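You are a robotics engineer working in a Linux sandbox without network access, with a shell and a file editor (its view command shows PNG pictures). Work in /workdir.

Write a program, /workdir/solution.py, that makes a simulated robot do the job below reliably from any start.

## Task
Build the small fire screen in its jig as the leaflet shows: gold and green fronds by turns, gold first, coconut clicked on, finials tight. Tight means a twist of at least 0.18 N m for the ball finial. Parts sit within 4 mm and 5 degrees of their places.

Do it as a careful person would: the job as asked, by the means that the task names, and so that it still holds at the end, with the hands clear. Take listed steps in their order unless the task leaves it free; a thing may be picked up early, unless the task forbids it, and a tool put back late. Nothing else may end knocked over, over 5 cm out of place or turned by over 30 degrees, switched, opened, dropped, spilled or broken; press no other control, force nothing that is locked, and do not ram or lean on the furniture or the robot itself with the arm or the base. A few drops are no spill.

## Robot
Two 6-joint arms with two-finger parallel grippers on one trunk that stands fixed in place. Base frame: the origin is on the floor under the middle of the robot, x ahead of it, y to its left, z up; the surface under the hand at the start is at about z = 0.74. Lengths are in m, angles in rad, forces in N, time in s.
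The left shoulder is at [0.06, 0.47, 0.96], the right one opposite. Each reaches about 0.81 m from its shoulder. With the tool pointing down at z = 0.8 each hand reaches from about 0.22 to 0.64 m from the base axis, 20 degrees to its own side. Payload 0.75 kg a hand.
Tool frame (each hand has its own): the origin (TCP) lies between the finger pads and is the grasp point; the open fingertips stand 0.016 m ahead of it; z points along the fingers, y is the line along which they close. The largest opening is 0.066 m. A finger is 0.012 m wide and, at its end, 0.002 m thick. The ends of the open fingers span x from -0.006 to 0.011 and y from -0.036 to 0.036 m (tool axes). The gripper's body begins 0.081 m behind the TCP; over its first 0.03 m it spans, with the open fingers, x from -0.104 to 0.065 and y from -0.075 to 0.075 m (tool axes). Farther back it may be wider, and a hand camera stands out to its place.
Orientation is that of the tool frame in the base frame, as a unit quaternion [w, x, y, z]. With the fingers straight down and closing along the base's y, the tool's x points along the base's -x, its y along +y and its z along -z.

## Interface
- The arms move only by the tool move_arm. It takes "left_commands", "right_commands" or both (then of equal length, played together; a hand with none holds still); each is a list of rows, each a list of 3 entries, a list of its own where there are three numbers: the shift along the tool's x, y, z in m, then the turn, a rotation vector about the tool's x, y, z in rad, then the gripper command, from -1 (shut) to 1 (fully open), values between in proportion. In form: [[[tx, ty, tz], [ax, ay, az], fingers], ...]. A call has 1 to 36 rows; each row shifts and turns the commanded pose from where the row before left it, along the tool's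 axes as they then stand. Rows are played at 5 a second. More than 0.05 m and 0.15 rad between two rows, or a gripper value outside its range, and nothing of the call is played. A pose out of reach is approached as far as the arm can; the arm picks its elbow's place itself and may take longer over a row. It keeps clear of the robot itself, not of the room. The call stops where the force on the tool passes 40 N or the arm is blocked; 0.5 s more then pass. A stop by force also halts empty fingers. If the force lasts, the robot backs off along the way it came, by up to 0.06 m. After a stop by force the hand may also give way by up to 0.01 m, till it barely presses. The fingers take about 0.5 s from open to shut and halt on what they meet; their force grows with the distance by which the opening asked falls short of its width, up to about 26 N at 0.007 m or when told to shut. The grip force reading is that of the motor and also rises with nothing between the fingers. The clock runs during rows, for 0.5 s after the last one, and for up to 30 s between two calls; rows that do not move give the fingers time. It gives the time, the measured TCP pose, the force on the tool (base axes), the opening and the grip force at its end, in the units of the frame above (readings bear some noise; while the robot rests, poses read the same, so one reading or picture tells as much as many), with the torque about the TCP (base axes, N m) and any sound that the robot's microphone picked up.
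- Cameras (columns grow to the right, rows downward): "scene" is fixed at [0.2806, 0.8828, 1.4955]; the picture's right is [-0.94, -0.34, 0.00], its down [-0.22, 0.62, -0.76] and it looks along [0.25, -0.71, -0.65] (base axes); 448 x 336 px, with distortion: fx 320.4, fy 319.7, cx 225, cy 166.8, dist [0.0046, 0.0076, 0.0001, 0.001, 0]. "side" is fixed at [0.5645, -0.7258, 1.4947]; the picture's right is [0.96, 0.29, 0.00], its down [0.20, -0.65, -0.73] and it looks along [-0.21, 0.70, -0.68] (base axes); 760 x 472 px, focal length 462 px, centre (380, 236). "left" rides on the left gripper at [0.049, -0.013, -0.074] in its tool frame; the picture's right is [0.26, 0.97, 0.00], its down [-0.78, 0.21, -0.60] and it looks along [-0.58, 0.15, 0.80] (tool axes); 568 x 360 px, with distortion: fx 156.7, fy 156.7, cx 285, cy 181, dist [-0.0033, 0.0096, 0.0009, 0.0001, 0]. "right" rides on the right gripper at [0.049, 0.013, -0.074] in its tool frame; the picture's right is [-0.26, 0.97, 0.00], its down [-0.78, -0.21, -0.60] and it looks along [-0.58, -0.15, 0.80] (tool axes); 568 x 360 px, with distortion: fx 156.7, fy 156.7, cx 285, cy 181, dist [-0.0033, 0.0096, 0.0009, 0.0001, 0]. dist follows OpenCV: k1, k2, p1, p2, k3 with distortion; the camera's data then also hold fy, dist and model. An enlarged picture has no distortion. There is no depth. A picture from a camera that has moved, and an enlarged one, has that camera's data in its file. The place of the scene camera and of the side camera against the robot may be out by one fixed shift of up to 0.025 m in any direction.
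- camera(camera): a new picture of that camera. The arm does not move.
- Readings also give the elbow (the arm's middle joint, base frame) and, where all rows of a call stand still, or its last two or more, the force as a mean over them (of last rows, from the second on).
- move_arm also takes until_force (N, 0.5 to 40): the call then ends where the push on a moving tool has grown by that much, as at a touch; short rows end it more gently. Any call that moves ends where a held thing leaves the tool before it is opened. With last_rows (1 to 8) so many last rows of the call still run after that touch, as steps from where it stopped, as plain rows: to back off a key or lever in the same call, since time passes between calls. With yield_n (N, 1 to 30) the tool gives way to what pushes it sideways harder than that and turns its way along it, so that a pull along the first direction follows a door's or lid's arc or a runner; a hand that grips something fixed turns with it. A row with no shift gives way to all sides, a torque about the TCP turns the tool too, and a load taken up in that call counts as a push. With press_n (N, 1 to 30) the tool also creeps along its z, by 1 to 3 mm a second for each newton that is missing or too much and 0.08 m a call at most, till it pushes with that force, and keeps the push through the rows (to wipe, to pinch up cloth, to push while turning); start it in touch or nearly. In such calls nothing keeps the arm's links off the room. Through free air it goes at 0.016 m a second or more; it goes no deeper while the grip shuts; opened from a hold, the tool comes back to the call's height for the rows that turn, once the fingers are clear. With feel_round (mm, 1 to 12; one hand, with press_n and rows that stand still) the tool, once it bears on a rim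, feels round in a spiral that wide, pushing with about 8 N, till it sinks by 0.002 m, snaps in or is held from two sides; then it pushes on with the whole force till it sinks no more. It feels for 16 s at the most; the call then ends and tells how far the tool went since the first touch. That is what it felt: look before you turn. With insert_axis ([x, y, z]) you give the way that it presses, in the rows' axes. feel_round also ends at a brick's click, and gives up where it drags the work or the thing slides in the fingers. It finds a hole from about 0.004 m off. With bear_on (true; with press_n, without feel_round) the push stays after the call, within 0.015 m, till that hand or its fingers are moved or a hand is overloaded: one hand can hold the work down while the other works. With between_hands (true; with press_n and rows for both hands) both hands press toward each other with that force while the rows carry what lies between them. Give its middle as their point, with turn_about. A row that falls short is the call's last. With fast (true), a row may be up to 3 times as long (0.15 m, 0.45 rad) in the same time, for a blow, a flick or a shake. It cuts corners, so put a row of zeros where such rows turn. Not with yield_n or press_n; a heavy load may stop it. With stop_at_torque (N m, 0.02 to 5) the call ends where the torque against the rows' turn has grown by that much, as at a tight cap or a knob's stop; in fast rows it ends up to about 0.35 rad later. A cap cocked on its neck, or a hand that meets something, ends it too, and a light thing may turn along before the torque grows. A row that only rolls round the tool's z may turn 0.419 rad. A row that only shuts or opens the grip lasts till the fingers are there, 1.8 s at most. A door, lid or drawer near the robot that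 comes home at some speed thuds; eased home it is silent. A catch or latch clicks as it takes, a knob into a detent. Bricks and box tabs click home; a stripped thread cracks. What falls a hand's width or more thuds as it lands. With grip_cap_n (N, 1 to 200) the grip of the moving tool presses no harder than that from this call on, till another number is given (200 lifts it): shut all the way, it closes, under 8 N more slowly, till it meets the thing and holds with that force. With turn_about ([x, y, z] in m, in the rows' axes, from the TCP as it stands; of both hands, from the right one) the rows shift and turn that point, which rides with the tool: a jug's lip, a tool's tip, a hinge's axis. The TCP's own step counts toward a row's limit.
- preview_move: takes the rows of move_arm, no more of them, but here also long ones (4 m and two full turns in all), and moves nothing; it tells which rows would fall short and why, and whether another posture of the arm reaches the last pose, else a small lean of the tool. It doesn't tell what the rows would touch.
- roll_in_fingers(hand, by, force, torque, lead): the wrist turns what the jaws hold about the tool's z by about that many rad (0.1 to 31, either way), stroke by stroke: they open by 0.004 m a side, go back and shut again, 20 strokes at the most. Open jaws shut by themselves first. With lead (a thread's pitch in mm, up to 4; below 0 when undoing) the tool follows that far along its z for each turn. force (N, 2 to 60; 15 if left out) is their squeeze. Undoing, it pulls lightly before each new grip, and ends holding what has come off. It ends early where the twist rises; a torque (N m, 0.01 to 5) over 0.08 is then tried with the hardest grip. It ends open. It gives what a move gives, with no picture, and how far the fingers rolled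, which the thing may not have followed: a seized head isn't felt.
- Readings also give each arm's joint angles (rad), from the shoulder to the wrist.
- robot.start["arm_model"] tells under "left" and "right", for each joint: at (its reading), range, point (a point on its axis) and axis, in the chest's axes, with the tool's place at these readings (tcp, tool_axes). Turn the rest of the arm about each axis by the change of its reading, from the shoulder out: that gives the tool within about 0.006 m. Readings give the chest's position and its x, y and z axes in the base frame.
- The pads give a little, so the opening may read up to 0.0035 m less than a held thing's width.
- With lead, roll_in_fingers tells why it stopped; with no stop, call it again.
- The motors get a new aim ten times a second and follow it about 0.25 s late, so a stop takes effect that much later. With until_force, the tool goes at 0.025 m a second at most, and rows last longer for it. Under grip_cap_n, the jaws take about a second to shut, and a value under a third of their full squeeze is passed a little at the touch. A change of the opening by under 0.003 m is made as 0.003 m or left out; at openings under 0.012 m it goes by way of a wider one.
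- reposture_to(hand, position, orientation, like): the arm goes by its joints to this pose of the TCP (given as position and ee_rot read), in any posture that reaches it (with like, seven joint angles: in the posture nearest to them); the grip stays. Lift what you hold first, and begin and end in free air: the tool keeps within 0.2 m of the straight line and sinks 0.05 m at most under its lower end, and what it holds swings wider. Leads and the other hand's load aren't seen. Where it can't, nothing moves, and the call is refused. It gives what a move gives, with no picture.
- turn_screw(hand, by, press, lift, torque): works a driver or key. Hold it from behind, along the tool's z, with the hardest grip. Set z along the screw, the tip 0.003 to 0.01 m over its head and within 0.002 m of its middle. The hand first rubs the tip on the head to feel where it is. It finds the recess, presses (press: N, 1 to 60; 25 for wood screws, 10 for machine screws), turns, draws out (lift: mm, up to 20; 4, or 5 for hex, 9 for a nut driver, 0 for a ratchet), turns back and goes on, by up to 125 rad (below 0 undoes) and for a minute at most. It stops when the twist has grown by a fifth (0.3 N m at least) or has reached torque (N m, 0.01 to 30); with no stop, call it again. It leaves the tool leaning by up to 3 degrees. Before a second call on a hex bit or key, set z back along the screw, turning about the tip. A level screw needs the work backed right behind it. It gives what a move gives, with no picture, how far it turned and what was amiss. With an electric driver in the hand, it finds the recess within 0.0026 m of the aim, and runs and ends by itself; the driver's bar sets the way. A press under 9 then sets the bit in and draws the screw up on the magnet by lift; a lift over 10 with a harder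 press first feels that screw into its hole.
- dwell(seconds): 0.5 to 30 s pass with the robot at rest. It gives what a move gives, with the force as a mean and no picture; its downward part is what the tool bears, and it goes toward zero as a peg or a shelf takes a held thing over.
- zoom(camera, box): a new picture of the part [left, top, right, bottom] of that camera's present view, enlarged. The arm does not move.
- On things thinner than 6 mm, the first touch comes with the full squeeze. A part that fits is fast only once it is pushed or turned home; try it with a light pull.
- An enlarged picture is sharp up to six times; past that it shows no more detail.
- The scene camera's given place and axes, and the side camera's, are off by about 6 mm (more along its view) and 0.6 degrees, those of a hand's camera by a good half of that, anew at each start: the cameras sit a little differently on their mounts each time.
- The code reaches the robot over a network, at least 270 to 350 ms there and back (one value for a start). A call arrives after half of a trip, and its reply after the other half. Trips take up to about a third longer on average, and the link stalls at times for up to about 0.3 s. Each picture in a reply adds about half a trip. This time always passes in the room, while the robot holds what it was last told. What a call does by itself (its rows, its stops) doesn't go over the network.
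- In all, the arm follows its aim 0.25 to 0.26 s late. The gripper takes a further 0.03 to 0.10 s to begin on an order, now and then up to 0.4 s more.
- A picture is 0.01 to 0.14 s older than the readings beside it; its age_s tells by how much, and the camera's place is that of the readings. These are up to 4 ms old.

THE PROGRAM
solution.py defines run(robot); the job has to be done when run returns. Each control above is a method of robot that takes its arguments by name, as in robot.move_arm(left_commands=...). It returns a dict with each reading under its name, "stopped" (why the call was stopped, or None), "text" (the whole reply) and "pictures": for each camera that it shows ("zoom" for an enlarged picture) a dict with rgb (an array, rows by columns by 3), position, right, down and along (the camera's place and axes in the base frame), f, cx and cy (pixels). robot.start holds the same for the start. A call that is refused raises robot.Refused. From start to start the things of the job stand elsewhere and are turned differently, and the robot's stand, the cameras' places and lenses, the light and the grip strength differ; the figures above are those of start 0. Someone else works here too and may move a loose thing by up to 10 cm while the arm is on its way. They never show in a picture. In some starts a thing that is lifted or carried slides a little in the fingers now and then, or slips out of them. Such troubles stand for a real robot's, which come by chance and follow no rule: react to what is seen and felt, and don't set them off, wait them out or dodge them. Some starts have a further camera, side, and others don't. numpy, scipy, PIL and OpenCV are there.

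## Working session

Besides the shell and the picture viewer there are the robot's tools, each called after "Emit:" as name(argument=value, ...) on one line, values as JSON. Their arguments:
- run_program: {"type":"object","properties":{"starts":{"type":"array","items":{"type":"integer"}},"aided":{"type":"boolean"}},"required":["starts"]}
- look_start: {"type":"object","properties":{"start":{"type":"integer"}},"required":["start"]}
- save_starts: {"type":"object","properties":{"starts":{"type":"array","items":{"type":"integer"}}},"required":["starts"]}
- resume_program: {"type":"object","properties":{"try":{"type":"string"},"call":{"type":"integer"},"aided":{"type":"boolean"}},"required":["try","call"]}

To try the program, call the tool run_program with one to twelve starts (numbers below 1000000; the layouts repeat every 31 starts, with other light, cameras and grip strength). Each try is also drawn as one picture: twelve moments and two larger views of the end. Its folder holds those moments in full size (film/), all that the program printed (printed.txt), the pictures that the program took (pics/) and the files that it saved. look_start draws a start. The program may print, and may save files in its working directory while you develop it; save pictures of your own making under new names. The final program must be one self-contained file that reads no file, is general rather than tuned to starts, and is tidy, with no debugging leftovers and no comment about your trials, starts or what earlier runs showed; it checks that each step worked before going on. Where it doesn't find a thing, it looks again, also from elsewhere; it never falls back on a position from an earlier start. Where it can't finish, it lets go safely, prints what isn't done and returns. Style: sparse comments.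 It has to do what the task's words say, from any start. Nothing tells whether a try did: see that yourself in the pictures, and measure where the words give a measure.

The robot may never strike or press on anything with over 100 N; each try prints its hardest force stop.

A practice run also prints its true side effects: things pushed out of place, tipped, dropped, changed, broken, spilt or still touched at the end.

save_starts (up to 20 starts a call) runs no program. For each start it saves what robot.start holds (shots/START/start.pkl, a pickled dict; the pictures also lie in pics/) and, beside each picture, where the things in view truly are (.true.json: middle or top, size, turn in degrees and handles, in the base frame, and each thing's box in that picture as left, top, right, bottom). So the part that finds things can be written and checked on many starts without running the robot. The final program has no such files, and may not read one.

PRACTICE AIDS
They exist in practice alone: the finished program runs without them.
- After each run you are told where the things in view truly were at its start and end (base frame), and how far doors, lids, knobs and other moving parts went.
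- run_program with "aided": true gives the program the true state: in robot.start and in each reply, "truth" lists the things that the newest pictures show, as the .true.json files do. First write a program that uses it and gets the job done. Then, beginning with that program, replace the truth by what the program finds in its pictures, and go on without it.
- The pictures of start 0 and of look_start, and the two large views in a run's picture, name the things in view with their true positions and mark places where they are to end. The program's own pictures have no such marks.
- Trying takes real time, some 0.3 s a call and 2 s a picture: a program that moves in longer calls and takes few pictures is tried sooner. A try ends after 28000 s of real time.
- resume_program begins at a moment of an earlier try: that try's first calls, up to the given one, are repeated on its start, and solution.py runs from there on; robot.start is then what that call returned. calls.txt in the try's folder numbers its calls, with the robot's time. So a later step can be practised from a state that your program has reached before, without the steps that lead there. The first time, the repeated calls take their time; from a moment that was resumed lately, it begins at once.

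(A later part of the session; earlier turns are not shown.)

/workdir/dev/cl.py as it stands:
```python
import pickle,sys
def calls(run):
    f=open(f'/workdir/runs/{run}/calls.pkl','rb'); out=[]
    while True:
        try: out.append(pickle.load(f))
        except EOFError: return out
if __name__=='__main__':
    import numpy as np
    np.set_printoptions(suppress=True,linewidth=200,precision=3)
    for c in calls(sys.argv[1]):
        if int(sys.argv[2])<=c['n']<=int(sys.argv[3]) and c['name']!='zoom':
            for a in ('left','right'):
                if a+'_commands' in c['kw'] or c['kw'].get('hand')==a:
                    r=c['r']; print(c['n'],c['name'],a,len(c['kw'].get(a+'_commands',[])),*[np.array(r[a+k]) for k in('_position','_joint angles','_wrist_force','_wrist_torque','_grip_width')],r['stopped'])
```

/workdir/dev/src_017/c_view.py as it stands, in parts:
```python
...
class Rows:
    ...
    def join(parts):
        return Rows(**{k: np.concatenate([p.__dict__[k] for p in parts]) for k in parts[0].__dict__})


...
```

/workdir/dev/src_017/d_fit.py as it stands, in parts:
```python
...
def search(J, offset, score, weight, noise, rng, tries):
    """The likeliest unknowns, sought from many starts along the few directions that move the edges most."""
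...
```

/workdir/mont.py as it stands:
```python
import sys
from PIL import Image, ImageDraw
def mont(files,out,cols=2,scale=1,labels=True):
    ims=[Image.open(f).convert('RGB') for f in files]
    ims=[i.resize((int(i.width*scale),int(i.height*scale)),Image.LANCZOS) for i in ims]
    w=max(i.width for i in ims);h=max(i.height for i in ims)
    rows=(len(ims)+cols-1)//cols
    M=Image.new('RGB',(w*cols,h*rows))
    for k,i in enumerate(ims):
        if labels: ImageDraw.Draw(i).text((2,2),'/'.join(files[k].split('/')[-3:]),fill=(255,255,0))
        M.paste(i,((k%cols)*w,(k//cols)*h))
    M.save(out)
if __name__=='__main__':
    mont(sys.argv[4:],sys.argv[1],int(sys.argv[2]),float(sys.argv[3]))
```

```bash
cd /workdir; cat src/j_sight.py; cat dev/cap.py; cat lv; cat lr
```

```text
# ---------------------------------------------------------------- looking

class Sight:
    """Takes pictures and keeps the scene in step with them."""

    def __init__(self, robot, scene, motion):
        self.robot, self.scene, self.motion, self.arms = robot, scene, motion, motion.arms
        self.lenses, self.hands, self.doubted = {}, {arm.name: arm for arm in self.arms}, set()
        for name, picture in robot.start['pictures'].items():
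            slot = None if name in self.hands else scene.belief.add(camera_pose(picture), doubt(0.6, 14))
            self.lenses[name] = View(picture, name, Frame(scene.belief, None, slot), [])

    def frame(self, camera):
        return self.hands[camera].camera if camera in self.hands else self.lenses[camera].frame

    def robot_solids(self):
        return [solid for arm in self.arms for solid in arm.solids]

    def picture(self, camera, X=None):
        """A picture, enlarged to frame the points X if they are given."""
        lens, frame = self.lenses[camera], self.frame(camera)
        uv = np.array([(0, 0), lens.size]) if X is None else np.clip(lens.project(apply(inv(frame.pose), X)), 0, lens.size)
        half = np.clip((np.ptp(uv, axis=0) / lens.size).max() / 2, 1 / 12, 1 / 2) * lens.size
        middle = np.clip((uv.min(0) + uv.max(0)) / 2, half, lens.size - half)
        reply = self.robot.zoom(camera=camera, box=[int(round(v)) for v in (*(middle - half), *(middle + half))])
        view = View(reply['pictures']['zoom'], camera, frame, self.robot_solids())
        view.cast = lens.cast
        for arm in self.arms:
            arm.pictured = True
        return view

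    def visible(self, camera, body):
        """The share of a body that nothing else hides from a camera."""
        lens, C, X = self.lenses[camera], self.frame(camera).pose, apply(body.pose, body.dots)
        others = as_solids([b for b in self.scene.known() if b is not body] + self.robot_solids())
        clear = first_hits(others, C[:3, 3], unit(X - C[:3, 3]))[0] > norm(X - C[:3, 3])
        return np.mean(clear & lens.inside(lens.project(apply(inv(C), X))))

    def best_cameras(self, body):
        """The cameras that see a body, each next one adding the most to those before it."""
        gains, known, order = {}, 0.03 * np.eye(3), []
        for camera, lens in self.lenses.items():
            share, line = self.visible(camera, body), body.middle - self.frame(camera).pose[:3, 3]
            if share > 0.15:
                gains[camera] = share ** 2 * (np.eye(3) - np.outer(unit(line), unit(line))) / (1 + 400 * norm(line) / lens.f)
        while gains:
            order.append(max(gains, key=lambda c: np.linalg.det(known + gains[c])))
            known = known + gains.pop(order[-1])
        return order

    def close_ups(self, cameras, X, margin):
        X = (X[:, None] + margin * np.concatenate([np.eye(3), -np.eye(3)])).reshape(-1, 3)
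        return [self.picture(camera, X) for camera in cameras]

    def pivots(self, part):
        """Turns by which a part may have swung in the fingers, beginning with none."""
        axes = [axis for arm in self.arms if arm.held is part for axis in [EY] + [part.local[:3, 0]] * (not arm.grip.firm)]
        return [np.eye(4)] + [turn_about(a * DEG * axis, 8 * MM * EZ) for a in (15, -15, 35, -35, 60, -60) for axis in axes]

    def check(self, part, slack, count=2, hosts=(), around=(), starts=(np.eye(4),)):
        """Measures a part anew, which may have shifted by slack (degrees, mm); false if it is not seen there."""
        scene, bodies, cameras, views = self.scene, [part], self.best_cameras(part), []
        X = np.concatenate([apply(M, part.dots) for M in (part.pose, *around)])
        if isinstance(part.parent, Body):
            hosts = [*hosts, part.parent]
        elif not hosts:
            fixtures = [b for b in scene.known() if not isinstance(b, Part)]
            hosts = sorted(fixtures, key=lambda b: norm(b.middle - part.middle))[:2]
        for host in hosts:
            while isinstance(host, Body) and host not in bodies:
                host.loosen(host.wobble)
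                bodies, host = bodies + [host], host.parent
        bodies += [f for arm in self.arms for f in arm.fingers if norm(arm.tool.pose[:3, 3] - part.middle) < 0.2]
        state, trials, pivots = scene.belief.state(), [], self.pivots(part)

        def attempt(start, *widths):
            scene.belief.restore(state)
            scene.belief.values[part.slot] = start @ part.local
            for k in widths:
                part.loosen(k ** 2 * doubt(*slack, shift(*part.balance)))
                matches = scene.fit(views, bodies, 24 * k)
            show(scene, views, part, matches, state)  #dev
            share, length = matches[part]
            trials.append((share * (length > 80), scene.belief.state(), matches))
            return trials[-1][0] > 0.7

        views += self.close_ups(cameras[:count], X, 0.015)
        if not max(attempt(start, 1) for start in starts):
            views += self.close_ups(cameras[count:], X, 0.03)
            trials.clear()
            any(attempt(*start) for start in [(np.eye(4), 1)] + [(pivot, 4, 1) for pivot in pivots])
        share, outcome, matches = max(trials, key=lambda trial: trial[0])
        scene.belief.restore(outcome if share > 0.55 else state)
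        self.cast_doubt({b: m for b, m in matches.items() if b is not part})
        return share > 0.55

    def cast_doubt(self, matches):
        self.doubted |= {b for b, (share, length) in matches.items()
                         if isinstance(b, Body) and b.name not in ('jig', 'easel') and share < 0.42 and length > 300}

    def inspect(self, parts):
        """Looks over the whole of what is built."""
        X = np.concatenate([apply(part.pose, part.dots) for part in parts])
        for part in parts:
            part.loosen(9 * part.wobble)
        matches = self.scene.fit(self.close_ups(self.lenses, X, 0.02), [self.scene.jig, *parts])
        note('inspect', [round(float(m[0]), 2) for m in matches.values()])  #dev
        self.cast_doubt(matches)

    def tour(self, offset):
        """Pictures of the whole table from the hands' lookouts, shifted sideways by offset, and from the fixed cameras."""
        views = []
        for poses in zip(*[lookouts(arm.side) for arm in self.arms]):
            self.motion.sweep([arm.solve(shift(y=arm.side * offset) @ T, 1) for arm, T in zip(self.arms, poses)])
            views += [self.picture(camera) for camera in self.hands]
        return views + [self.picture(camera) for camera in self.lenses if camera not in self.hands]

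    def search(self, body, clues):
        """Looks closely at the places where the clues suggest that a loose thing lies."""
        scene, body.found = self.scene, False
        for M, _ in scene.guesses(body, clues):
            body.put(scene.ground, M, 0)
            views = self.close_ups(self.best_cameras(body)[:3], body.middle[None], body.shape.reach + 0.03)
            if views:
                scene.find(body, scene.clues(views), 0.65, 150, [M])
            if body.found:
                for c in clues:
                    c.add(as_solids([body]))
                return

    def areas(self, spots, radius):
        """Enlarged pictures of these stretches of the table, from each camera that faces them."""
        return [view for spot in spots for camera, lens in self.lenses.items()
                if lens.inside(lens.project(apply(inv(self.frame(camera).pose), spot)))
                for view in self.close_ups([camera], spot + radius * np.array([EX, EY, -EX, -EY]), 0.03)]

    def relocate(self, rack):
        """Finds a rack that may have been shifted."""
        state, rack.found = self.scene.belief.state(), False
        self.search(rack, self.scene.clues(self.areas([np.append(rack.middle[:2], TABLE_Z)], 0.26)))
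        if not rack.found:
            self.scene.belief.restore(state)
        rack.found = True

    def hunt(self, part, likely=()):
        """Seeks a lost part at the likely spots, then all over the table, then from other sides."""
        scene, part.found = self.scene, False
        table = apply(scene.jig.pose, [(x, y, 0) for x in (-0.17, 0.07) for y in (-0.5, -0.25, 0, 0.25, 0.5)])
        for stage in range(0 if likely else 1, 4):
            for arm in self.arms:
                if stage < 2 or arm.held:
                    self.motion.park(arm)
                else:
                    self.motion.travel(arm, lookouts(arm.side)[stage - 2])
            self.search(part, scene.clues(self.areas(table if stage else likely, max(0.14, part.shape.reach + 0.05))))
            if part.found:
                return
        raise Lost(f'the {part.name} cannot be found')

    def calibrate(self, views):
        """Takes each camera's colour cast from the table, and the hands' cameras' mounts from the fingers."""
        for camera, lens in self.lenses.items():
            own = [view for view in views if view.camera == camera]
            lens.cast = colour_cast(np.concatenate([table_pixels(view) for view in own]))
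            for view in own:
                view.cast = lens.cast
            for view in own[:3] if camera in self.hands else ():
                self.scene.fit([view], [f for f in view.robot if f.parent is view.frame.parent and f.shape in FINGERS])

    def find_fixtures(self):
        """Tours the table till jig and racks are found; returns the last tour's clues."""
        scene = self.scene
        fixtures = [b for b in scene.bodies if not isinstance(b, Part)]
        for offset in (0, 0.03, -0.03):
            views = self.tour(offset)
            self.calibrate(views)
            scene.register(views, fixtures[:2])
            clues = scene.clues(views)
            for body in fixtures:
                if not body.found:
                    scene.find(body, clues, 0.35 if body.name == 'easel' else 0.55, 500)
            if all(body.found or body.name == 'easel' for body in fixtures):
                break
        if not scene.jig.found:
            raise Lost('the jig cannot be found')
        return clues

    def survey(self):
        """Calibrates cameras and arms, and finds everything on the table."""
        scene = self.scene
        self.motion.sweep([arm.q - (0, 0.25, 0, 0, 0, 0) for arm in self.arms], 1)
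        clues = self.find_fixtures()
        state = scene.belief.state()
        matches = scene.fit([c.view for c in clues], scene.known(), shrink=0.1)
        scene.belief.restore(state)
        note('survey', {b.name: round(float(m[0]), 2) for b, m in matches.items()})  #dev
        parts = [b for b in scene.bodies if isinstance(b, Part)]
        for part in parts:
            part.found = part.known and matches[part][0] > 0.3
        for part in parts:
            if not part.found:
                self.search(part, clues)
        for part in parts:
            if not part.found:
                with suppress(Lost):
                    self.hunt(part)
import sys,re
from cl import calls
for run in sys.argv[1:]:
    run=run.replace('_','_start'); out=[]
    L={}
    for l in open(f'/workdir/runs/{run}/log.txt'):
        m=re.match(r'\[(\d+) .*\]\s+glide (-?\d+)',l)
        if m: L[int(m[1])]=m[2]
    for c in calls(run):
        t=c['r'].get('truth')
        if not t or c['name']!='move_arm': continue
        g=lambda n:next((x for x in t if n in x['name']),None); r,p=g('plain'),g('panel'); s=g('arched')
        if r and p and 1.02<r['centre'][2]<1.046 and abs(r['centre'][0]-p['centre'][0])<.02:
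            x0=s['centre'][0]; k=list(c['kw'].values()); n=max(len(v) for v in k if isinstance(v,list))
            out.append(f"{'S' if n>13 else ''}{L.get(c['n'],'')}:h{r['centre'][2]*1e3-1026:.0f}({(r['centre'][0]-x0)*1e3:.0f}/{(p['centre'][0]-x0)*2e3:.0f}{'' if abs(r['yaw'])==90 else 'y'})")
            if r['centre'][2]<1.0265: break
    print(run,' '.join(out[:34]))
#!/bin/bash
/workdir/ls_ 0$1_start$2 $3 $4 ${5:-140} | grep -v "lean [-0-9.]* \(True\|False\)" | awk '!(/look panel/ && seen[$1]++)'
#!/bin/bash
# lr run from to [cols]: compact log between call numbers
awk -v a=$2 -v b=$3 '{n=substr($1,2)+0; if(n>=a&&n<=b)print}' /workdir/runs/$1/log.txt | grep -v "] register\|survey {" | sed -E "s/^\[([0-9]+) [0-9]+s c[0-9]+\]/\1/; s/'(.)(cene|ight|eft)',? ?/\1/g; s/'side',? ?/d/; s/ f:[0-9.\/]+//g; s/ +/ /g; s/\[ /[/g; s/ \]/]/g; s/mm//; s/deg//" | cut -c1-${4:-160}
```

```bash
cd /workdir; grep -n -A14 "def socketed_rail_shape\|def plain_rail_shape\|def panel_shape\|def upright_shape\|def rail_\|def coconut_shape\|def finial_shape" src/b_models.py | cut -c1-150 | head -90; python dev/cap.py 017_97 017_102 017_107 017_116 017_101 017_106 017_103 017_95 2>&1 | cut -c1-700
```

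```text
25:def rail_rack_shape():
26-    posts = [rod(WOOD, 10.9, 18, 35, weight=0.5), rod(WOOD, 5.3, 35, 67.4, weight=0.5)]
27-    return [slab(WOOD, 62.6, 179.2, 0, 18), rod(WOOD, 9.0, 18, 34, weight=0.5).at(3, -88),
28-            *mirrored(0, *mirrored(1, *[s.at(45, 160) for s in posts]))]
29-
30-
31-def frond_posts():
32-    return [s.at(x) for x, top in FROND_POSTS
33-            for s in (rod(WOOD, 9.0, 18, top), square(WOOD, (3.5, top), (3.5, top + 12.7)))]
34-
35-
36-def gold_rack_shape():
37-    return [box(WOOD, -192.5, 126.7, -19.2, 119.1, 0, 18), slab(WOOD, 11.4, 11.3, 18, 39.9).at(-168.1, 30.1),
38-            *frond_posts()]
39-
--
68:def rail_body():
69-    h = 24.2
70-    eye = lathe(COPPER, (7.5, 0), (12.5, 0), (12.5, h), (7.5, h)).at(y=160)
71-    return [*mirrored(1, eye), rod(COPPER, 10.9, -152, 152).at(z=h / 2, R=rx(90 * DEG))]
72-
73-
74-def channel(root, flare, lip):
75-    side = 5.7
76-    outline = [(3, root), (side, root), (side, lip), (5.6, lip), (3, flare)]
77-    return mirrored(0, prism(BRASS, 1, (-140, 140), outline))
78-
79-
80:def socketed_rail_shape():
81-    top = 28.8
82-    socket = [rod(COPPER, 12.4, -1.6, top), square(COPPER, (6.75, top), (6.75, top + 0.02)),
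83-              box(COPPER, 10, 34, -5.9, 5.6, 6.9, 16.9)]
84-    return [*rail_body(), *channel(21, 37.9, 43.1), *[s.at(-42.1, -88.0) for s in socket]]
85-
86-
87:def plain_rail_shape():
88-    return [*rail_body(), *channel(3, -6, -11)]
89-
90-
91-def foot_shape():
92-    def arc(half, rise, t):
93-        angle = 2 * np.arctan(rise / half)
94-        r = half / np.sin(angle)
95-        return r * np.sin(t * angle), rise - r + r * np.cos(t * angle)
96-    h, r, rings = 3.8, 6.4, []
97-    for t in np.linspace(-1, 1, 13):
98-        (x0, z0), (x1, z1) = arc(64.0, 24.4, t), arc(75.4, 33.5, t)
99-        rings.append([(x0, -h, z0), (x0, h, z0), (x1, h, z1 + 5.2), (x1, -h, z1 + 5.3)])
100-    return [Loft(rings, BRONZE), rod(BRONZE, 11.9, 33.7, 42.7), lathe(BRASS, (r, 43), (r, 91.0), (4.9, 94))]
101-
--
125:def upright_shape():
126-    r, thread = 6.7, 4.2
127-    return [rod(COPPER, 10.8, 0, 201.4), lathe(BRASS, (r, 203), (r, 220.7), (3.9, 226.7)),
128-            lathe(BRASS, (thread, 224), (thread, 234), (3, 235))]
129-
130-
131:def finial_shape():
132-    r, z = 13.3, 27.6
133-    ball = [(r * np.sin(a), z - r * np.cos(a)) for a in np.arange(30, 180, 16) * DEG]
134-    return [rod(BRASS, 10.1, 0, 13.0), lathe(BRASS, (9.0, 10), (7.0, 17), weight=0), lathe(BRASS, *ball)]
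135-
136-
137:def coconut_shape():
138-    return [rod(BRONZE, 9.3, 0, 7.1),
139-            lathe(BRONZE, (9.1, 7), (10.7, 11), (11.0, 15), (10.5, 19), (7.5, 23), (5.1, 26.0))]
140-
141-
142:def panel_shape():
143-    w, h, t, bar = 146, 202, 2.4, 7.2
144-    return [slab(BRASS, w, t, 0, bar), slab(BRASS, w, t, h - bar, h), slab(MESH, w - 2, 1, 2, h - 2, weight=0),
145-            *mirrored(0, box(BRASS, w - bar, w, -t, t, 0, h))]
146-
147-
148-def finger_shape():
149-    def level(z, x0, x1, y0, y1):
150-        inner = 0.092 * (15.5 - z)
151-        return [(x0, inner, z), (x1, inner, z), (x1, y1, z), (x0, y0, z)]
152-    knuckle = level(-36, -18.9, 19.4, 23.5, 22.6)
153-    return [Loft([level(15.3, -1.4, 8.7, 1.1, 1.0), knuckle], ROBOT),
154-            Loft([knuckle, level(-43, -24, 26, 27, 27), level(-51, -29, 29, 28, 28), level(-60, -28, 24, 28, 28)], ROBOT, 0),
155-            box(ROBOT, -22, 20, 5, 29, -75, -58, 0)]
156-
017_start97 0:h17(-1/8) 0:h14(-4/6) 0:h14(0/8) -3:h13(1/10) S-5:h7(-5/-4) -3:h2(-1/-2) 0:h2(-1/-2) -3:h0(0/0)
017_start102 0:h18(-3/-6) 0:h16(-3/-6) 0:h16(-5/-6) -3:h2(-4/-4) 0:h2(-2/-2) -3:h0(-1/-2)
017_start107 S-5:h19(3/10y) 0:h16(3/10y) S-5:h14(4/10) 0:h14(3/10y) 0:h15(5/12) -3:h11(4/10) -3:h10(5/10) S-5:h10(5/10) 0:h11(6/12) -3:h10(6/10) S-5:h8(5/8) :h0(5/4)
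017_start116 0:h17(-2/-4) 0:h17(-3/-4) 0:h17(-1/-4) -3:h10(0/-2y) -3:h10(0/-2) S-5:h9(-3/-4) 0:h9(-2/-4) -3:h9(2/0) S-5:h8(-1/-2) 0:h8(-1/-2) S-8:h7(-1/-2) 0:h7(0/0) 3:h12(0/0) S-5:h19(4/-4y) S-5:h17(6/-4) :h11(6/-4) 0:h10(2/-6y) :h10(2/-6y)
017_start101 0:h17(1/0) 0:h17(0/0) 0:h16(0/0) -3:h6(0/0) 0:h5(0/0) -3:h0(-1/0)
017_start106 0:h18(-3/-4) 0:h18(-3/-4) 0:h16(-1/-4) -3:h2(-2/-2) 0:h0(-2/-2)
017_start103 0:h15(-1/10) 0:h14(0/10) 0:h14(4/10) -3:h13(1/10) S-5:h8(-1/10) -3:h2(0/12) 0:h2(1/12) -3:h0(1/12)
017_start95 0:h17(-1/10) 0:h13(1/10y) -3:h10(3/10) S-5:h10(-1/6) 0:h10(1/10) -3:h10(3/10) S-5:h10(2/10) 0:h10(3/10) S-8:h10(4/10) 0:h10(4/10) 3:h10(5/8) 0:h17(10/8y) 0:h17(9/8y) S-5:h13(9/-4y) 0:h16(10/-4y) 0:h19(9/-4y) S-5:h15(8/-4y) 0:h18(9/-4y) S-5:h15(8/-4y) 0:h15(9/-4y) 0:h14(8/-4y) S-5:h18(4/-2y) 0:h19(3/-4y) S-8:h18(3/-4y)
```

```bash
cd /workdir; grep -n -A12 "^def doubt" src/*.py | cut -d- -f2- | cut -c1-150; sed -n 1,135p src/f_scene.py
```

```text
src/d_fit.py:13:def doubt(turn, move, about=np.eye(4)):
14-    """Covariance of a twist, from deviations in degrees and mm along the axes of a frame."""
15-    root = adjoint(about) * np.concatenate([np.ones(3) * turn * DEG, np.ones(3) * move * MM])
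16-    return root @ root.T
17-
18-
19-def block(slot):
20-    return slice(6 * slot, 6 * slot + 6)
21-
22-
23-class Belief:
24-    """All uncertain poses and joint offsets, in slots of six unknowns, with their joint covariance."""
25-
# ---------------------------------------------------------------- the scene

WORKSPACE = np.array([(0.15, -0.85), (0.9, 0.9)])
TAKEN = MESH + 1
AROUND = range(0, 360, 20)
Hold = namedtuple('Hold', 'frame width azimuths depths cost firm', defaults=(0, True))


def colour_votes():
    """How much a pixel's label speaks for a material; the second half is for pixels that a known thing accounts for."""
    votes = 2 * np.eye(TAKEN) - 1
    votes[:, OTHER], votes[OTHER], votes[MESH] = -0.3, 0, -0.1
    for a, b, vote in [(COPPER, BRONZE, 0.9), (BRASS, GOLD, 0.6), (BRASS, WOOD, -0.6), (DARK, ROBOT, 0.5),
                       (DARK, STEEL, 0.5), (STEEL, ROBOT, 0.5), (MESH, BRASS, 1), (WHITE, DARK, 0), (WHITE, STEEL, 0.7)]:
        votes[a, b] = votes[b, a] = vote
    return np.hstack([votes, np.minimum(votes, -0.1)]).astype(np.float32)


VOTES = colour_votes()
SHOWN_AS = (((VOTES[:, :TAKEN] > 0) | (np.arange(TAKEN) == WHITE)[:, None]) @ 2 ** np.arange(TAKEN)).astype(np.uint16)


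class Body(Frame):
    """A thing in the room; fixtures stand flat on the table and face the robot."""

    def __init__(self, belief, name, shape):
        super().__init__(belief, None, belief.add(np.eye(4), 0), shape=shape)
        self.name, self.found, self.wobble = name, False, doubt((0, 0, 0.02), (0.1, 0.1, 0))
        self.dots, self.hull = shape.surface(60)[0], shape.corners[ConvexHull(shape.corners).vertices]

    @property
    def known(self):
        return self.found and getattr(self.parent, 'known', True)

    @property
    def middle(self):
        return apply(self.pose, self.shape.middle)

    def resting_poses(self, rng, count):
        return pose(rz(rng.uniform(-0.7, 0.7, count)), TABLE_Z * EZ)

    def sinking(self, M):
        """How deep these poses would put the body into the table."""
        return np.maximum(TABLE_Z - 2 * MM - M[..., 2, 3] - (M[..., 2, :3] @ self.hull.T).min(-1), 0)

    def looseness(self):
        """Deviations of a first guess at the pose, in degrees and mm along the base axes."""
        return np.array([0, 0, 2.5]), np.array([6, 6, 0])


class Part(Body):
    """A loose thing, with the places where it may be held."""

    def __init__(self, belief, name, shape, weight=0, holds=(), stands=False):
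        super().__init__(belief, name, shape)
        self.stands, self.cocks, self.sunk, self.shunned, self.last_rest = stands, 'frond' in name, 0.0, [], None
        self.laying_cost = {'foot': 2, 'trunk': 2, 'finial': 2, 'coconut': 2, 'upright': 12, 'plain rail': 30}.get(name, np.inf)
        X = shape.middle + shape.half * np.random.default_rng(0).uniform(-1, 1, (8000, 3))
        self.weight, self.holds, self.balance = weight, holds, X[shape.distance(X, MM) < 0.3 * MM].mean(0)

    @cached_property
    def cover(self):
        return Cover(self.shape, lambda X: 9 * MM if self.shape.half[2] > 0.1 < self.shape.half[0] else 3 * MM)

    @cached_property
    def grasps(self):
        """Tool poses in the part's frame: all ways of coming at each hold."""
        tables = []
        for frame, width, azimuths, depths, cost, firm in self.holds:
            pitches = pose(ry(np.arange(0, 360, 12 if azimuths is AROUND else 6 if len(azimuths) > 2 else 3) * DEG))
            for depth in depths:
                G = (frame @ pose(rz(np.array(azimuths) * DEG)))[:, None] @ pitches @ shift(-3 * MM, 0, -depth * MM)
                G = G.reshape(-1, 4, 4)
                same = np.ones(len(G))
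                tables.append(Rows(pose=G, width=same * width * MM, point=np.outer(same, frame[:3, 3]),
                                   cost=same * (cost + 0.04 * abs(depth - depths[0])), firm=np.full(len(G), firm)))
        return Rows.join(tables)

    def lead(self, grip, angle):
        """A tilt that lets the hub of a frond held by its blade run ahead upward, so that it does not lock on its post."""
        lever = grip.point * (1, 1, 0)
        return turn_about(self.cocks * (norm(lever) > 0.015) * angle * cross(EZ, unit(lever)), 4 * MM * EZ)

    def resting_poses(self, rng, count):
        faces = ConvexHull(self.shape.corners - self.balance).equations
        down = faces[:, :3]
        down = down[(-faces[:, 3:] * down @ down.T + faces[:, 3]).max(1) < 0.1 * MM]
        down = down[rng.integers(len(down), size=count)]
        R = rz(rng.uniform(-np.pi, np.pi, count)) @ ry(np.arctan2(norm(down[:, :2]), -down[:, 2]))
        R = R @ rz(-np.arctan2(down[:, 1], down[:, 0]))
        height = TABLE_Z + rng.choice([0, 0, 9, 18], count) * MM - (R[:, 2] @ self.shape.corners.T).min(1)
        return pose(R, height[:, None] * EZ)

    def turned_over(self, M):
        """Standing and lying poses about the middle of this one; colours alone hardly tell them apart in a small part."""
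        middle, turns = apply(M, self.shape.middle), [np.eye(3), *rz(np.arange(12) * np.pi / 6) @ ry(85 * DEG)]
        return [shift(*middle[:2], TABLE_Z)] + [pose(R, middle) @ pose(p=-self.shape.middle) for R in turns]

    def rests_well(self, M):
        return M[:, 2, 2] > 0.99 if self.stands else np.abs(M[:, 2, 2]) < 0.7

    def looseness(self):
        return np.array([4, 4, 5]), np.array([3, 3, 3])


class Clues:
    """The colour labels of a view, marked where known things hide or account for them."""

    def __init__(self, view, solids):
        self.view, self.C = view, view.frame.pose
        grid = np.moveaxis(np.indices(view.labels[::3, ::3].shape)[::-1], 0, -1) * 3 + 1.0
        self.rays = view.rays(grid) @ self.C[:3, :3].T
        self.depth, self.labels = np.full(grid.shape[:2], np.inf), view.labels.copy()
        self.add(solids)

    def add(self, solids):
        depth, material, _ = (v.reshape(self.depth.shape) for v in first_hits(solids, self.C[:3, 3], self.rays.reshape(-1, 3)))
        self.depth = np.minimum(self.depth, depth)
        alike = SHOWN_AS[material]
        for axis in (0, 1):
            alike = alike.repeat(3, axis)
            alike = alike | np.roll(alike, 2, axis) | np.roll(alike, -2, axis)
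        rows, columns = self.labels.shape
        taken = (alike[:rows, :columns] >> self.view.labels) & 1 > 0
        self.labels[taken] = self.view.labels[taken] + TAKEN

    def votes(self, X, materials, table):
        local = apply(inv(self.C).astype(np.float32), X)
        uv = self.view.project(local)
        u, v = np.clip(uv + 0.5, 0, self.view.size - 1).astype(int).T
        shown = self.view.inside(uv) & (norm(local) < self.depth[v // 3, u // 3] + 8 * MM)
        return table[materials, self.labels[v, u]] * shown

    def sightings(self, material, heights, rng):
        """Points at these heights that random free pixels of this colour may show."""
```

```bash
cd /workdir; for s in 94 97 101 106; do echo == $s; grep -n "TROUBLE" runs/017_start$s/log.txt | cut -c1-110 | head -14; done
```

```text
== 94
246:[248 388s c39] TROUBLE no grip brings the arching gold frond to its place
561:[566 933s c87] TROUBLE the coconut does not go in
594:[597 978s c89] TROUBLE the coconut does not sit in its place
685:[694 1152s c102] TROUBLE the panel sticks to the panel rack
702:[710 1182s c106] TROUBLE the panel sticks to the panel rack
707:[713 1193s c111] TROUBLE the panel has moved
724:[730 1221s c117] TROUBLE the panel sticks to the panel rack
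741:[746 1252s c123] TROUBLE the panel sticks to the panel rack
758:[762 1283s c129] TROUBLE the panel sticks to the panel rack
765:[767 1294s c134] TROUBLE the panel has moved
782:[784 1326s c140] TROUBLE the panel sticks to the panel rack
789:[789 1338s c145] TROUBLE the panel has moved
806:[806 1370s c151] TROUBLE the panel sticks to the panel rack
825:[824 1403s c156] TROUBLE the panel sticks to the panel rack
== 97
113:[135 248s c25] TROUBLE a move was stopped: the socketed rail slipped out
122:[144 266s c26] TROUBLE the hand is blocked at the socketed rail
357:[379 680s c53] TROUBLE the rising gold frond sticks to the gold rack
560:[601 1095s c95] TROUBLE the coconut does not sit in its place
1047:[1085 2035s c126] TROUBLE the finial is not where it was expected
== 101
64:[119 165s c29] TROUBLE the foot has moved
297:[363 606s c58] TROUBLE no grip brings the arching green frond to its place
486:[569 961s c87] TROUBLE the coconut is not where it was expected
543:[629 1046s c91] TROUBLE the coconut does not sit in its place
555:[641 1069s c95] TROUBLE the coconut does not sit in its place
731:[799 1314s c109] TROUBLE a move was stopped: stopped in row 3 (left hand): the force on the tool passed it
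785:[840 1379s c117] TROUBLE the hand is blocked at the plain rail
813:[864 1418s c121] TROUBLE the plain rail sticks to the rail rack
1034:[1092 1905s c133] TROUBLE the finial is not where it was expected
1042:[1105 1912s c135] TROUBLE no grip brings the finial to its place
1045:[1106 1921s c136] TROUBLE no grip brings the finial to its place
1048:[1106 1921s c136] TROUBLE no grip brings the finial to its place
1051:[1106 1921s c137] TROUBLE no grip brings the finial to its place
1054:[1106 1921s c138] TROUBLE no grip brings the finial to its place
== 106
41:[86 106s c24] TROUBLE the foot has moved
69:[114 147s c27] TROUBLE no grip brings the foot to its place
72:[114 147s c28] TROUBLE no grip brings the foot to its place
89:[132 190s c32] TROUBLE no grip brings the foot to its place
549:[594 954s c75] TROUBLE the coconut does not go in
609:[643 1021s c78] TROUBLE the coconut does not go in
612:[643 1021s c78] TROUBLE the left arm cannot follow a straight line
615:[643 1021s c78] TROUBLE the left arm cannot follow a straight line
618:[643 1021s c78] TROUBLE the left arm cannot follow a straight line
621:[643 1021s c78] TROUBLE the left arm cannot follow a straight line
624:[643 1021s c78] TROUBLE the left arm cannot follow a straight line
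627:[643 1021s c78] TROUBLE the left arm cannot follow a straight line
630:[643 1021s c78] TROUBLE the left arm cannot follow a straight line
633:[643 1021s c78] TROUBLE the left arm cannot follow a straight line
```

```bash
cd /workdir; ./lv 17 106 540 600 150 | head -80
```

```text
540 look coconut [lr] [-0.1 0. -0.6] [3. 0.9 0.6] coconut:0.97 rail rack:1.00
542 grip coconut 21.4 22.0
543 glide 0 [-1.3 -0.4 -0.2] [0.1 0. -0.3] [0.2 0.3 -2.2] [-0.01 -0.08 0.06] 
545 look coconut [lr] [0.3 -0.7 1.1] [-0.2 0.9 0.3] coconut:0.86 rail rack:0.99
548 look coconut [ld] [-0.1 -0.7 -0.4] [0.7 -0.3 0.4] coconut:0.93 trunk:0.52
551 look coconut [ld] [0.2 -0.1 0.2] [-0.1 -0.3 0.1] coconut:0.92 trunk:0.48
552 glide 0 [0.6 -0.3 2.3] [-0.3 -0.5 0.1] [0.7 -0.5 1.] [0.11 0.05 -0.05] 
552 level 0 5.0
553 glide -3 [-0.3 0.4 0.7] [-0.1 -0.2 -0.1] [1.4 -0.3 5.6] [0.04 0.01 0.03] 
553 level 0 2.8
556 look coconut [ld] [0.1 -0.4 0.3] [0.1 -0.2 0.7] coconut:0.89 trunk:0.44
556 misfit [5.47 0.26 0.49] [-0.4 -0.4 5.5] [0.2 -0.4 0.8]
557 glide -3 [-0. -0.5 3.4] [-0.4 -0.2 0.1] [-4.4 2.6 2.8] [0.02 -0.01 0.04] 
557 level 0 5.5
558 glide -5 [0.4 -0.5 1.] [-0.4 -0. 0.3] [5.7 -3. 4.] [0.03 0.07 -0.07] 
558 level 1 5.5
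561 look coconut [ld] [0.2 -0. 0.1] [0.6 -0.5 0.] coconut:0.89 trunk:0.41
561 misfit [6.19 0.28 0.56] [-0.2 -0.5 6.2] [0.3 -0.5 0.1]
562 glide -8 [0.4 -0.6 0.5] [-0.2 -0.1 0.2] [4.2 -1.9 6.4] [0.02 0.05 -0.06] 
562 level 2 5.7
565 look coconut [ld] [-0.3 0.1 0.2] [0.4 -0.1 -0.3] coconut:0.90 trunk:0.36
565 misfit [6.86 0.12 0.18] [-0. -0.1 6.9] [0.2 0. -0.5]
566 glide 3 [0.6 -0.5 4.7] [-0.2 -0.5 0.1] [0.4 -0.2 -2.1] [0.01 -0.08 0.04] 
569 look coconut [ld] [0.3 -0.1 -0.3] [-0. 0.2 -0.4] coconut:0.93 trunk:0.43
570 glide 0 [1. -0.5 2.7] [-0.5 -0.3 -0.] [2. 0.8 7.1] [0.02 0.06 -0.1] 
570 level 0 5.5
571 glide -3 [1.1 -0.4 3.3] [-0.5 -0.2 0.1] [0.1 0.4 7.8] [-0.06 0.07 -0.05] 
571 level 0 5.3
572 glide -5 [0.5 -0.6 1.2] [-0.1 -0.1 0.1] [5. -0.9 3.4] [0.02 0.01 -0.07] 
572 level 1 5.5
575 look coconut [ld] [-0.3 0.4 0.3] [1.2 -0.3 -0.4] coconut:0.89 trunk:0.47
575 misfit [6.37 0.07 1.12] [-0.3 0.1 6.4] [1.1 0.1 -0.5]
576 glide -8 [0.6 0.1 0.5] [-0.2 -0.2 0.1] [4. -1. 6.] [0.05 0. -0.07] 
576 level 2 5.9
579 look coconut [ld] [-0.1 -0.1 -0.2] [0.7 0.2 0.9] coconut:0.85 trunk:0.39
579 misfit [5.9 0.14 0.77] [-0.4 0.1 5.9] [0.6 -0.5 1.]
580 glide 3 [-0.1 -0.1 2.1] [-0.4 -0.3 0.1] [-4.4 1.6 -2.] [0.02 -0.12 0.07] 
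583 look coconut [ld] [0. -0. -0.2] [-0.1 -0.1 0.2] coconut:0.93 trunk:0.46
584 glide 0 [0.9 0.1 2.9] [-0.2 -0.2 0.3] [1.5 -0.5 5.8] [0.09 0.06 -0.06] 
584 level 0 5.6
585 glide -3 [0.9 -0.2 3.4] [-0.3 -0.2 0.3] [0. 0.8 7.2] [-0.04 0.04 0.02] 
585 level 0 5.4
586 glide -5 [-0. 0.5 1.1] [0.1 -0.1 -0.] [6.2 -3.2 3.4] [0.01 0.03 -0.07] 
586 level 1 5.5
589 look coconut [ld] [0. 0.1 0.4] [1. -0.1 -0.1] coconut:0.88 trunk:0.42
589 misfit [6.12 0.36 1.08] [-0.7 0.7 6.1] [1.1 -0.1 -0.4]
590 glide -8 [-0. 0.7 0.7] [0.3 -0.2 -0.3] [0.6 -0.9 1.7] [-0.01 -0.07 0.09] 
590 level 2 5.8
593 look coconut [ld] [0.2 0.7 0.2] [1.9 -0.3 0.1] coconut:0.87 trunk:0.41
593 misfit [6.26 0.64 2.26] [-0.7 1.6 6.2] [2.2 -0.5 0.1]
594 glide 3 [0.6 -0.6 6.8] [-0.4 -0.5 -0.4] [5.4 -3. -0.7] [0.05 -0.01 -0.03] 
594 TROUBLE the coconut does not go in
594 plan coconut [2.36] ['fit left at [0, 1, 16] tilt 43>43 1.3 1.0']
597 look coconut [ld] [-0.1 -0.4 -0.] [0.8 0. -0.2] coconut:0.84 trunk:0.56
```

```bash
cd /workdir; cat dev/tr.py; cat > dev/t.py <<'E'
import sys
from cl import calls
for run,ns in (('017_start106',(545,556,565,593,640)),('017_start102',(560,)),('017_start97',(590,610))):
    for c in calls(run):
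        t=c['r'].get('truth')
        if t and c['n'] in ns:
            print(run,c['n'],[(x['name'][:14],round(x['centre'][2],4)) for x in t if 'frond' in x['name'] or 'coco' in x['name'] or 'trunk' in x['name']])
E
cd dev; python t.py | cut -c1-330; ls ../runs/017_start106/look_056*
```

```text
"truth history: python tr.py RUN name [from to]"
from cl import calls
import sys,numpy as np
last={}
for c in calls(sys.argv[1]):
    if len(sys.argv)>3 and not int(sys.argv[3])<=c['n']<=int(sys.argv[4]): continue
    for t in c['r'].get('truth') or []:
        if sys.argv[2] in t['name']:
            v=np.r_[np.array(t['centre'])*1e3,t['yaw']]; L=last.setdefault(t['name'],[])
            if not any(np.abs(v-w).max()<2.5 for w in L[-2:]): L.append(v); print(c['n'],t['name'][:13],v.round(1).tolist(),(np.array(t['size'])*1e3).round().astype(int).tolist() if 'size' in t else '')
017_start106 545 [('palm trunk', 0.894), ('drooping gold ', 0.884), ('arching gold f', 0.922), ('rising gold fr', 0.968), ('upright gold f', 1.005), ('drooping green', 0.893), ('arching green ', 0.931), ('rising green f', 0.974), ('upright green ', 1.012)]
017_start106 556 [('palm trunk', 0.894), ('drooping gold ', 0.884), ('arching gold f', 0.922), ('rising gold fr', 0.968), ('upright gold f', 1.004), ('drooping green', 0.893), ('arching green ', 0.931), ('rising green f', 0.977), ('upright green ', 1.012)]
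017_start106 565 [('palm trunk', 0.894), ('drooping gold ', 0.884), ('arching gold f', 0.922), ('rising gold fr', 0.968), ('upright gold f', 1.004), ('drooping green', 0.893), ('arching green ', 0.931), ('rising green f', 0.977), ('upright green ', 1.012)]
017_start106 593 [('palm trunk', 0.894), ('drooping gold ', 0.884), ('arching gold f', 0.922), ('rising gold fr', 0.968), ('upright gold f', 1.004), ('drooping green', 0.893), ('arching green ', 0.931), ('rising green f', 0.977), ('upright green ', 1.012)]
017_start106 640 [('palm trunk', 0.894), ('drooping gold ', 0.885), ('arching gold f', 0.923), ('rising gold fr', 0.969), ('upright gold f', 1.005), ('drooping green', 0.893), ('arching green ', 0.931), ('rising green f', 0.978), ('upright green ', 1.011)]
017_start102 560 [('palm trunk', 0.894), ('drooping gold ', 0.884), ('arching gold f', 0.922), ('rising gold fr', 0.968), ('upright gold f', 1.005), ('drooping green', 0.893), ('arching green ', 0.931), ('rising green f', 0.977), ('upright green ', 1.012)]
017_start97 590 [('palm trunk', 0.894), ('drooping gold ', 0.884), ('arching gold f', 0.922), ('rising gold fr', 0.968), ('upright gold f', 1.004), ('drooping green', 0.893), ('arching green ', 0.931), ('rising green f', 0.977), ('upright green ', 1.012)]
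017_start97 610 [('palm trunk', 0.894), ('drooping gold ', 0.884), ('arching gold f', 0.922), ('rising gold fr', 0.968), ('upright gold f', 1.005), ('drooping green', 0.893), ('arching green ', 0.931), ('rising green f', 0.977), ('upright green ', 1.012)]
../runs/017_start106/look_0561_96.jpg
../runs/017_start106/look_0565_97.jpg
../runs/017_start106/look_0569_98.jpg
```

```bash
cd /workdir; rm -f v/*; python mont.py v/a.png 1 1.0 runs/017_start106/look_0551_*.jpg runs/017_start106/look_0561_96.jpg; ./lv 17 97 575 640 130 | grep -v "plan\|travel" | head -60
```

```text
578 look coconut [rsl] [-0.1 -0.9 -2.2] [0.5 1.2 -0.2] coconut:0.87 trunk:0.66
581 look coconut [rs] [0.5 -0.7 1.2] [-0.4 -0.3 -0.5] coconut:0.81 trunk:0.67
582 glide 0 [0. 0.7 2.] [0. -0.3 -0.2] [4.6 7.5 1.8] [-0.06 -0.03 -0.03] 
582 level 0 4.7
583 glide -3 [-0.2 0.9 1.9] [0.4 -0.3 0.4] [2.8 3.4 2.7] [0.08 0.05 0.05] 
583 level 0 3.9
586 look coconut [rs] [-0.2 0.1 0.1] [-0.1 0.5 0.1] coconut:0.81 trunk:0.83
586 misfit [4.87 0.43 0.32] [-0.9 0.7 4.8] [0.2 0.3 0.]
587 glide -5 [-0.5 1.4 1.1] [-0. 0.1 0.2] [-0.1 0.6 -0.2] [0.06 -0.02 0.07] 
587 level 1 4.9
590 look coconut [rs] [0.3 -0.1 0.6] [-0. 0.3 0.2] coconut:0.82 trunk:0.88
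590 misfit [5.1 0.49 0.22] [-0.8 1. 5.1] [0.1 -0.2 0.6]
591 glide -8 [-0.6 1.3 0.7] [0.1 0.1 0.2] [1.9 2.4 5.2] [0.04 -0.04 0.06] 
591 level 2 4.8
594 look coconut [rs] [-0.5 -0.1 0.1] [-0.5 0.3 -0.7] coconut:0.81 trunk:0.75
594 misfit [4.98 0.42 0.9] [-1. 0.6 5.] [-0.6 0.7 -0.6]
595 glide -10 [0.1 1.4 0.1] [0.1 0. -0.] [3.1 4.4 7.3] [-0.03 0.06 -0.04] 
596 glide -14 [-0.1 1.1 -0.5] [0.2 0. -0.2] [1.2 2.7 8.7] [0.03 -0.03 0.02] heard: snap
601 look coconut [rs] [-0.3 1.2 3.5] [-0.8 1.4 -1.6] coconut:0.95 trunk:0.91
601 misfit [4.13 0.39 1.29] [-0.8 0.7 4.1] [-0.5 3.1 119.1]
601 TROUBLE the coconut does not sit in its place
606 look coconut [ld] [0.4 0.1 0.6] [1.7 -1.6 -1.3] coconut:0.92 trunk:0.61
608 grip coconut 20.6 22.0
612 look coconut [lr] [-0.1 1.6 3.5] [0.6 0.5 -0.9] coconut:0.97 trunk:1.00
612 misfit [3.49 0.17 1.16] [-0.1 0.5 3.5] [0.9 0.7 0.4]
613 ===== coconut call 613
617 look upright [rs] [0. 0.7 -1.4] [0. 0. 2.1] upright:0.87 foot rack:0.97
619 grip upright 19.7 21.6
620 glide 2 [0.5 1.1 1.9] [0.2 -0.3 0.1] [0.8 0.2 -3.8] [-0.03 -0.06 -0.12] 
622 look upright [rs] [-0.2 -0.8 1.2] [-0.1 0.3 2.2] upright:0.77 foot rack:0.90
626 look upright [rl] [-0.2 -0.4 0.6] [-0.1 -0. -0.] upright:0.85 rail rack:0.78
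628 grip upright 19.2 21.6
635 look upright [dls] [0.1 0.9 0.] [-0.1 0.1 1.8] upright:0.93 foot:0.95
638 look upright [dl] [-0.2 -0.3 0.4] [0.1 0.1 3.1] upright:0.95 foot:0.91
640 glide 0 [-0.4 -0.3 0.3] [-0. -0.1 -0.2] [-4.5 1.3 0.6] [-0.04 0.01 -0.09] 
640 level 0 21.3
```

View /workdir/v/a.png

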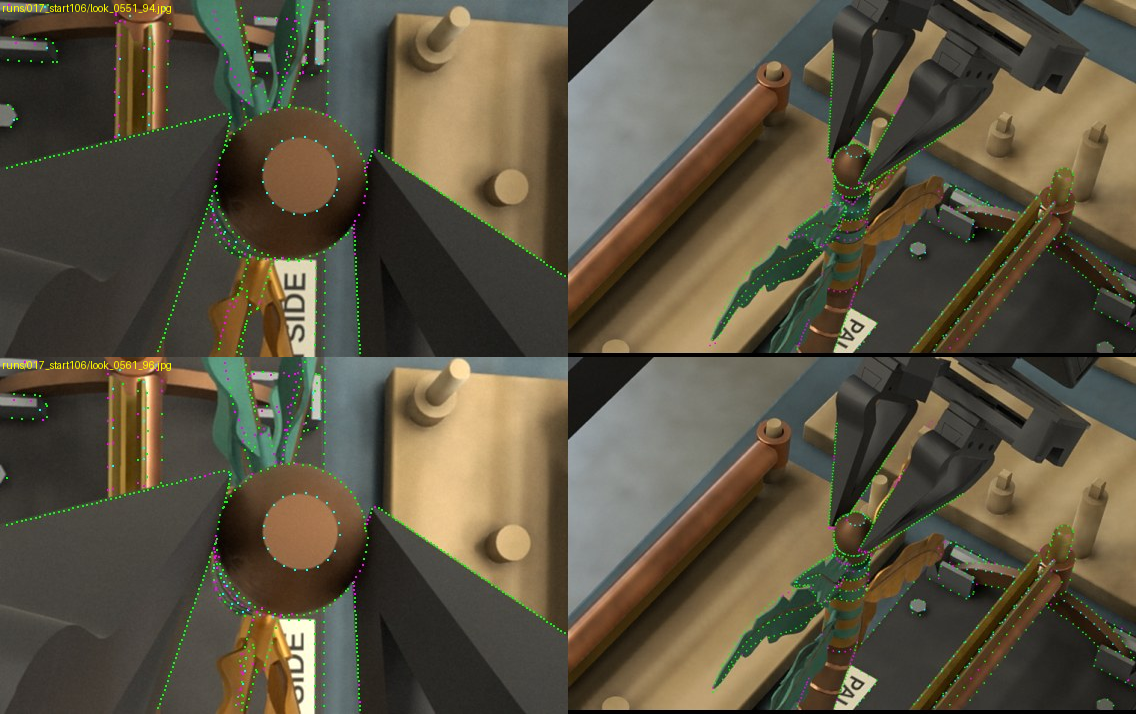

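```bash
cd /workdir; cat > dev/co.py <<'E'
import sys,re,glob
for f in sorted(glob.glob(f'/workdir/runs/{sys.argv[1]}_start*/log.txt')):
    out=[];on=False;last=''
    for l in open(f):
        if 'plan coconut' in l: on=True
        if '===== coconut' in l: break
        if not on: continue
        if 'look coconut' in l: last=''.join(re.findall(r"'(\w)",l.split('look coconut')[1].split(']')[0].replace('side','d')))
        m=re.search(r'misfit \[ *([-\d.]+) +([-\d.]+)',l)
        if m: out.append(f'{last}{float(m[1]):.1f}')
        if 'snap' in l or 'click' in l: out.append('SNAP'+re.search(r'glide (-?\d+)',l)[1])
        if 'TROUBLE' in l: out.append('T')
    if out: print(f.split('/')[-2][4:],' '.join(out[:22]))
E
python dev/co.py 016; python dev/co.py 017; python dev/co.py 015
```

```text
start55 ls2.9 SNAP-18 ld-0.2 T T T ls-0.8 ld0.8 ld0.4 T T ls0.4 ld0.6 ld1.5 T ld9.0 ld8.9 ld11.5 ld11.1 ld11.2 ld10.7 T
start58 ls2.1 SNAP-18 ls0.6
start60 T T T T T rd9.3 rs9.7 rs6.1 rs6.5 rs9.3 rs7.4 T rs7.5 rs6.0 rs4.5 rs5.2 rs3.2 rs4.1 rs2.9 SNAP-14 rd1.1
start101 T ld5.7 ld6.0 ld5.8 ld5.4 ld5.5 SNAP-14 lr4.3 T lr3.6 T lr3.4
start102 ld4.3 ld4.3 SNAP-22 ld3.2
start103 rd4.8 rd5.3 rd4.9 SNAP-18 rd3.6 T ls3.2
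start106 ld5.5 ld6.2 ld6.9 ld6.4 ld5.9 ld6.1 ld6.3 T ld6.1 ld6.5 ld5.8 ld12.4 ld10.0 ld8.5 ld8.7 T T T T T T T
start107 rl6.0 rl6.0 rl5.5 SNAP-18 rd4.2 T ls3.7 T ls3.1
start116 rd4.7 rd5.1 rd4.4 SNAP-14 rl3.6 T ld3.4
start121 ld4.8 ld4.7 SNAP-18 ld3.9 T ld4.3 T ld4.2 T ld3.9 T ld4.0 T ld3.6 T ld3.7 T ld3.3
start94 rd5.9 rd5.9 rd5.8 rd6.8 rd5.8 rd6.3 rd6.8 rd6.1 T rl5.7 rl5.5 SNAP-18 rd3.8 T rd3.4
start95 rl3.5 rl5.0 rl5.1 rl5.0 SNAP-14 rl3.1
start97 rs4.9 rs5.1 rs5.0 SNAP-14 rs4.1 T lr3.5Traceback (most recent call last):
  File "/workdir/dev/co.py", line 11, in <module>
    if 'snap' in l or 'click' in l: out.append('SNAP'+re.search(r'glide (-?\d+)',l)[1])
                                                      ~~~~~~~~~~~~~~~~~~~~~~~~~~~~~^^^
TypeError: 'NoneType' object is not subscriptable
```

```bash
cd /workdir; ls -d dev/src_*; grep -n "coconut\|SPINDLE_TOP\b.*=\|crown" dev/src_016/h_kit.py dev/src_016/b_models.py | cut -c1-220; grep -n -A3 "def coconut_shape" dev/src_016/b_models.py
```

```text
dev/src_015
dev/src_016
dev/src_017
dev/src_016/h_kit.py:4:SPINDLE_Y, TRUNK_TOP, SPINDLE_TOP, HUB = 29.9, 98.7, 170.4, 8.0
dev/src_016/h_kit.py:158:    part('coconut', coconut_shape(), 0.2, [(at(z=15), 22, AROUND, (6, 11), 0)], stands=True)
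dev/src_016/h_kit.py:168:    names = [f'{kind} {colour} frond' for kind in FROND_KINDS for colour in ('gold', 'green')] + ['coconut']
dev/src_016/h_kit.py:170:    tree = [Seat(name, [trunk], at(0, SPINDLE_Y, z), 18 if name == 'coconut' else 1, SPINDLE_TOP - z)
dev/src_016/b_models.py:119:def coconut_shape():
119:def coconut_shape():
120-    return [rod(BRONZE, 9.3, 0, 7.1),
121-            lathe(BRONZE, (9.1, 7), (10.7, 11), (11.0, 15), (10.5, 19), (7.5, 23), (5.1, 26.0))]
122-
```

```bash
cd /workdir; sed -n 166,174p dev/src_016/h_kit.py; diff <(sed -n '/^class Clicking/,/^class [A-BD-Z]/p' dev/src_016/k_*.py) <(sed -n '/^class Clicking/,/^class Standing/p' src/k_fitting.py)
```

```text
    rail = Seat('socketed rail', feet, at(z=44.2), 1, 50)
    trunk = Seat('trunk', [rail], at(-42.1, -88, 28.8), 1, 27)
    names = [f'{kind} {colour} frond' for kind in FROND_KINDS for colour in ('gold', 'green')] + ['coconut']
    heights = TRUNK_TOP + HUB * np.arange(9)
    tree = [Seat(name, [trunk], at(0, SPINDLE_Y, z), 18 if name == 'coconut' else 1, SPINDLE_TOP - z)
            for name, z in zip(names, heights)]
    uprights = [Seat('upright', [foot], at(z=68.4), 18, 26) for foot in feet]
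    panel = PanelSeat('panel', [rail], at(z=22.4, R=rz(90 * DEG)), 2, 20)
    top = Seat('plain rail', uprights, at(z=201.4), 2, 34)
3a4,10
>     def __init__(self, job, seat, leg):
>         super().__init__(job, seat, leg)
>         self.hosts += [s.part for s in job.seats if 'frond' in s.name][-3:]
> 
>     def engaged(self):
>         return 'snap' in self.motion.heard or 'click' in self.motion.heard
> 
7c14
<     def enter(self):
---
>     def arrive(self):
9c16,19
<         if self.lower(2 * MM, 1.5 * MM):
---
>         super().arrive()
> 
>     def enter(self):
>         if not self.engaged() and self.lower(2 * MM, 1.5 * MM):
11c21
<                 if not self.snapped():
---
>                 if not self.engaged():
14,18c24
<         return self.snapped()
< 
<     def snapped(self):
<         return 'snap' in self.motion.heard or 'click' in self.motion.heard
< 
---
>         return self.engaged()
20,27c26,28
< def panel_lean(job):
<     """Measures how far the panel's top edge lies behind the line between the uprights."""
<     panel, top = job.seat('panel').part or job.loose('panel')[0], job.seat('plain rail')
<     starts = [turn_about(a * DEG * EY, panel.local[:3, 3]) for a in (0, 1.5, -1.5, 3.2, -3.2)]
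<     job.require(panel, (0.7, 0.7), 3, [host.part for host in top.hosts], (), starts)
<     lean = apply(inv(top.pose()) @ panel.pose, 0.2 * EZ)[0]
<     note('  panel lean', round(lean * 1e3, 1))  #dev
<     return lean
---
>     def release(self):
>         super().release()
>         self.part.put(self.hosts[0], self.seat.offset, doubt(0.5, 0.5))
```

```bash
cd /workdir; rm -f v/*; python mont.py v/a.png 1 1.0 runs/017_start97/look_0601_*.jpg runs/017_start97/look_0612_*.jpg $(ls runs/016_start58/look_* | awk -v n=$(grep "===== coconut" runs/016_start58/log.txt | head -1 | sed 's/^\[\([0-9]*\).*/\1/') -F_ '$3+0<=n' | tail -1); grep -B3 "===== coconut" runs/016_start58/log.txt | cut -c1-200
```

```text
[626 1050s c99]   glide 0.0 [ 0.4 -0.4  1.6]mm [-0.2  0.2  0.1]deg [ 0.5 -0.7 -2. ] [-0.09 -0.06  0.07] 
[628 1050s c99] look coconut ['left', 'scene'] [ 0.  -0.3 -0.4]mm [-1.1  0.2 -1. ]deg coconut:0.94/608 trunk:0.71/96 socketed :0.70/217 foot:0.80/260 jig:0.93/775 f:0.92/244 f:0.94/452
[628 1050s c99]   misfit [0.56 0.35 1.1 ] [ 0.2 -0.3  0.6]mm [-0.9  0.5 -1.2]deg
[629 1053s c99] ===== coconut call 629
```

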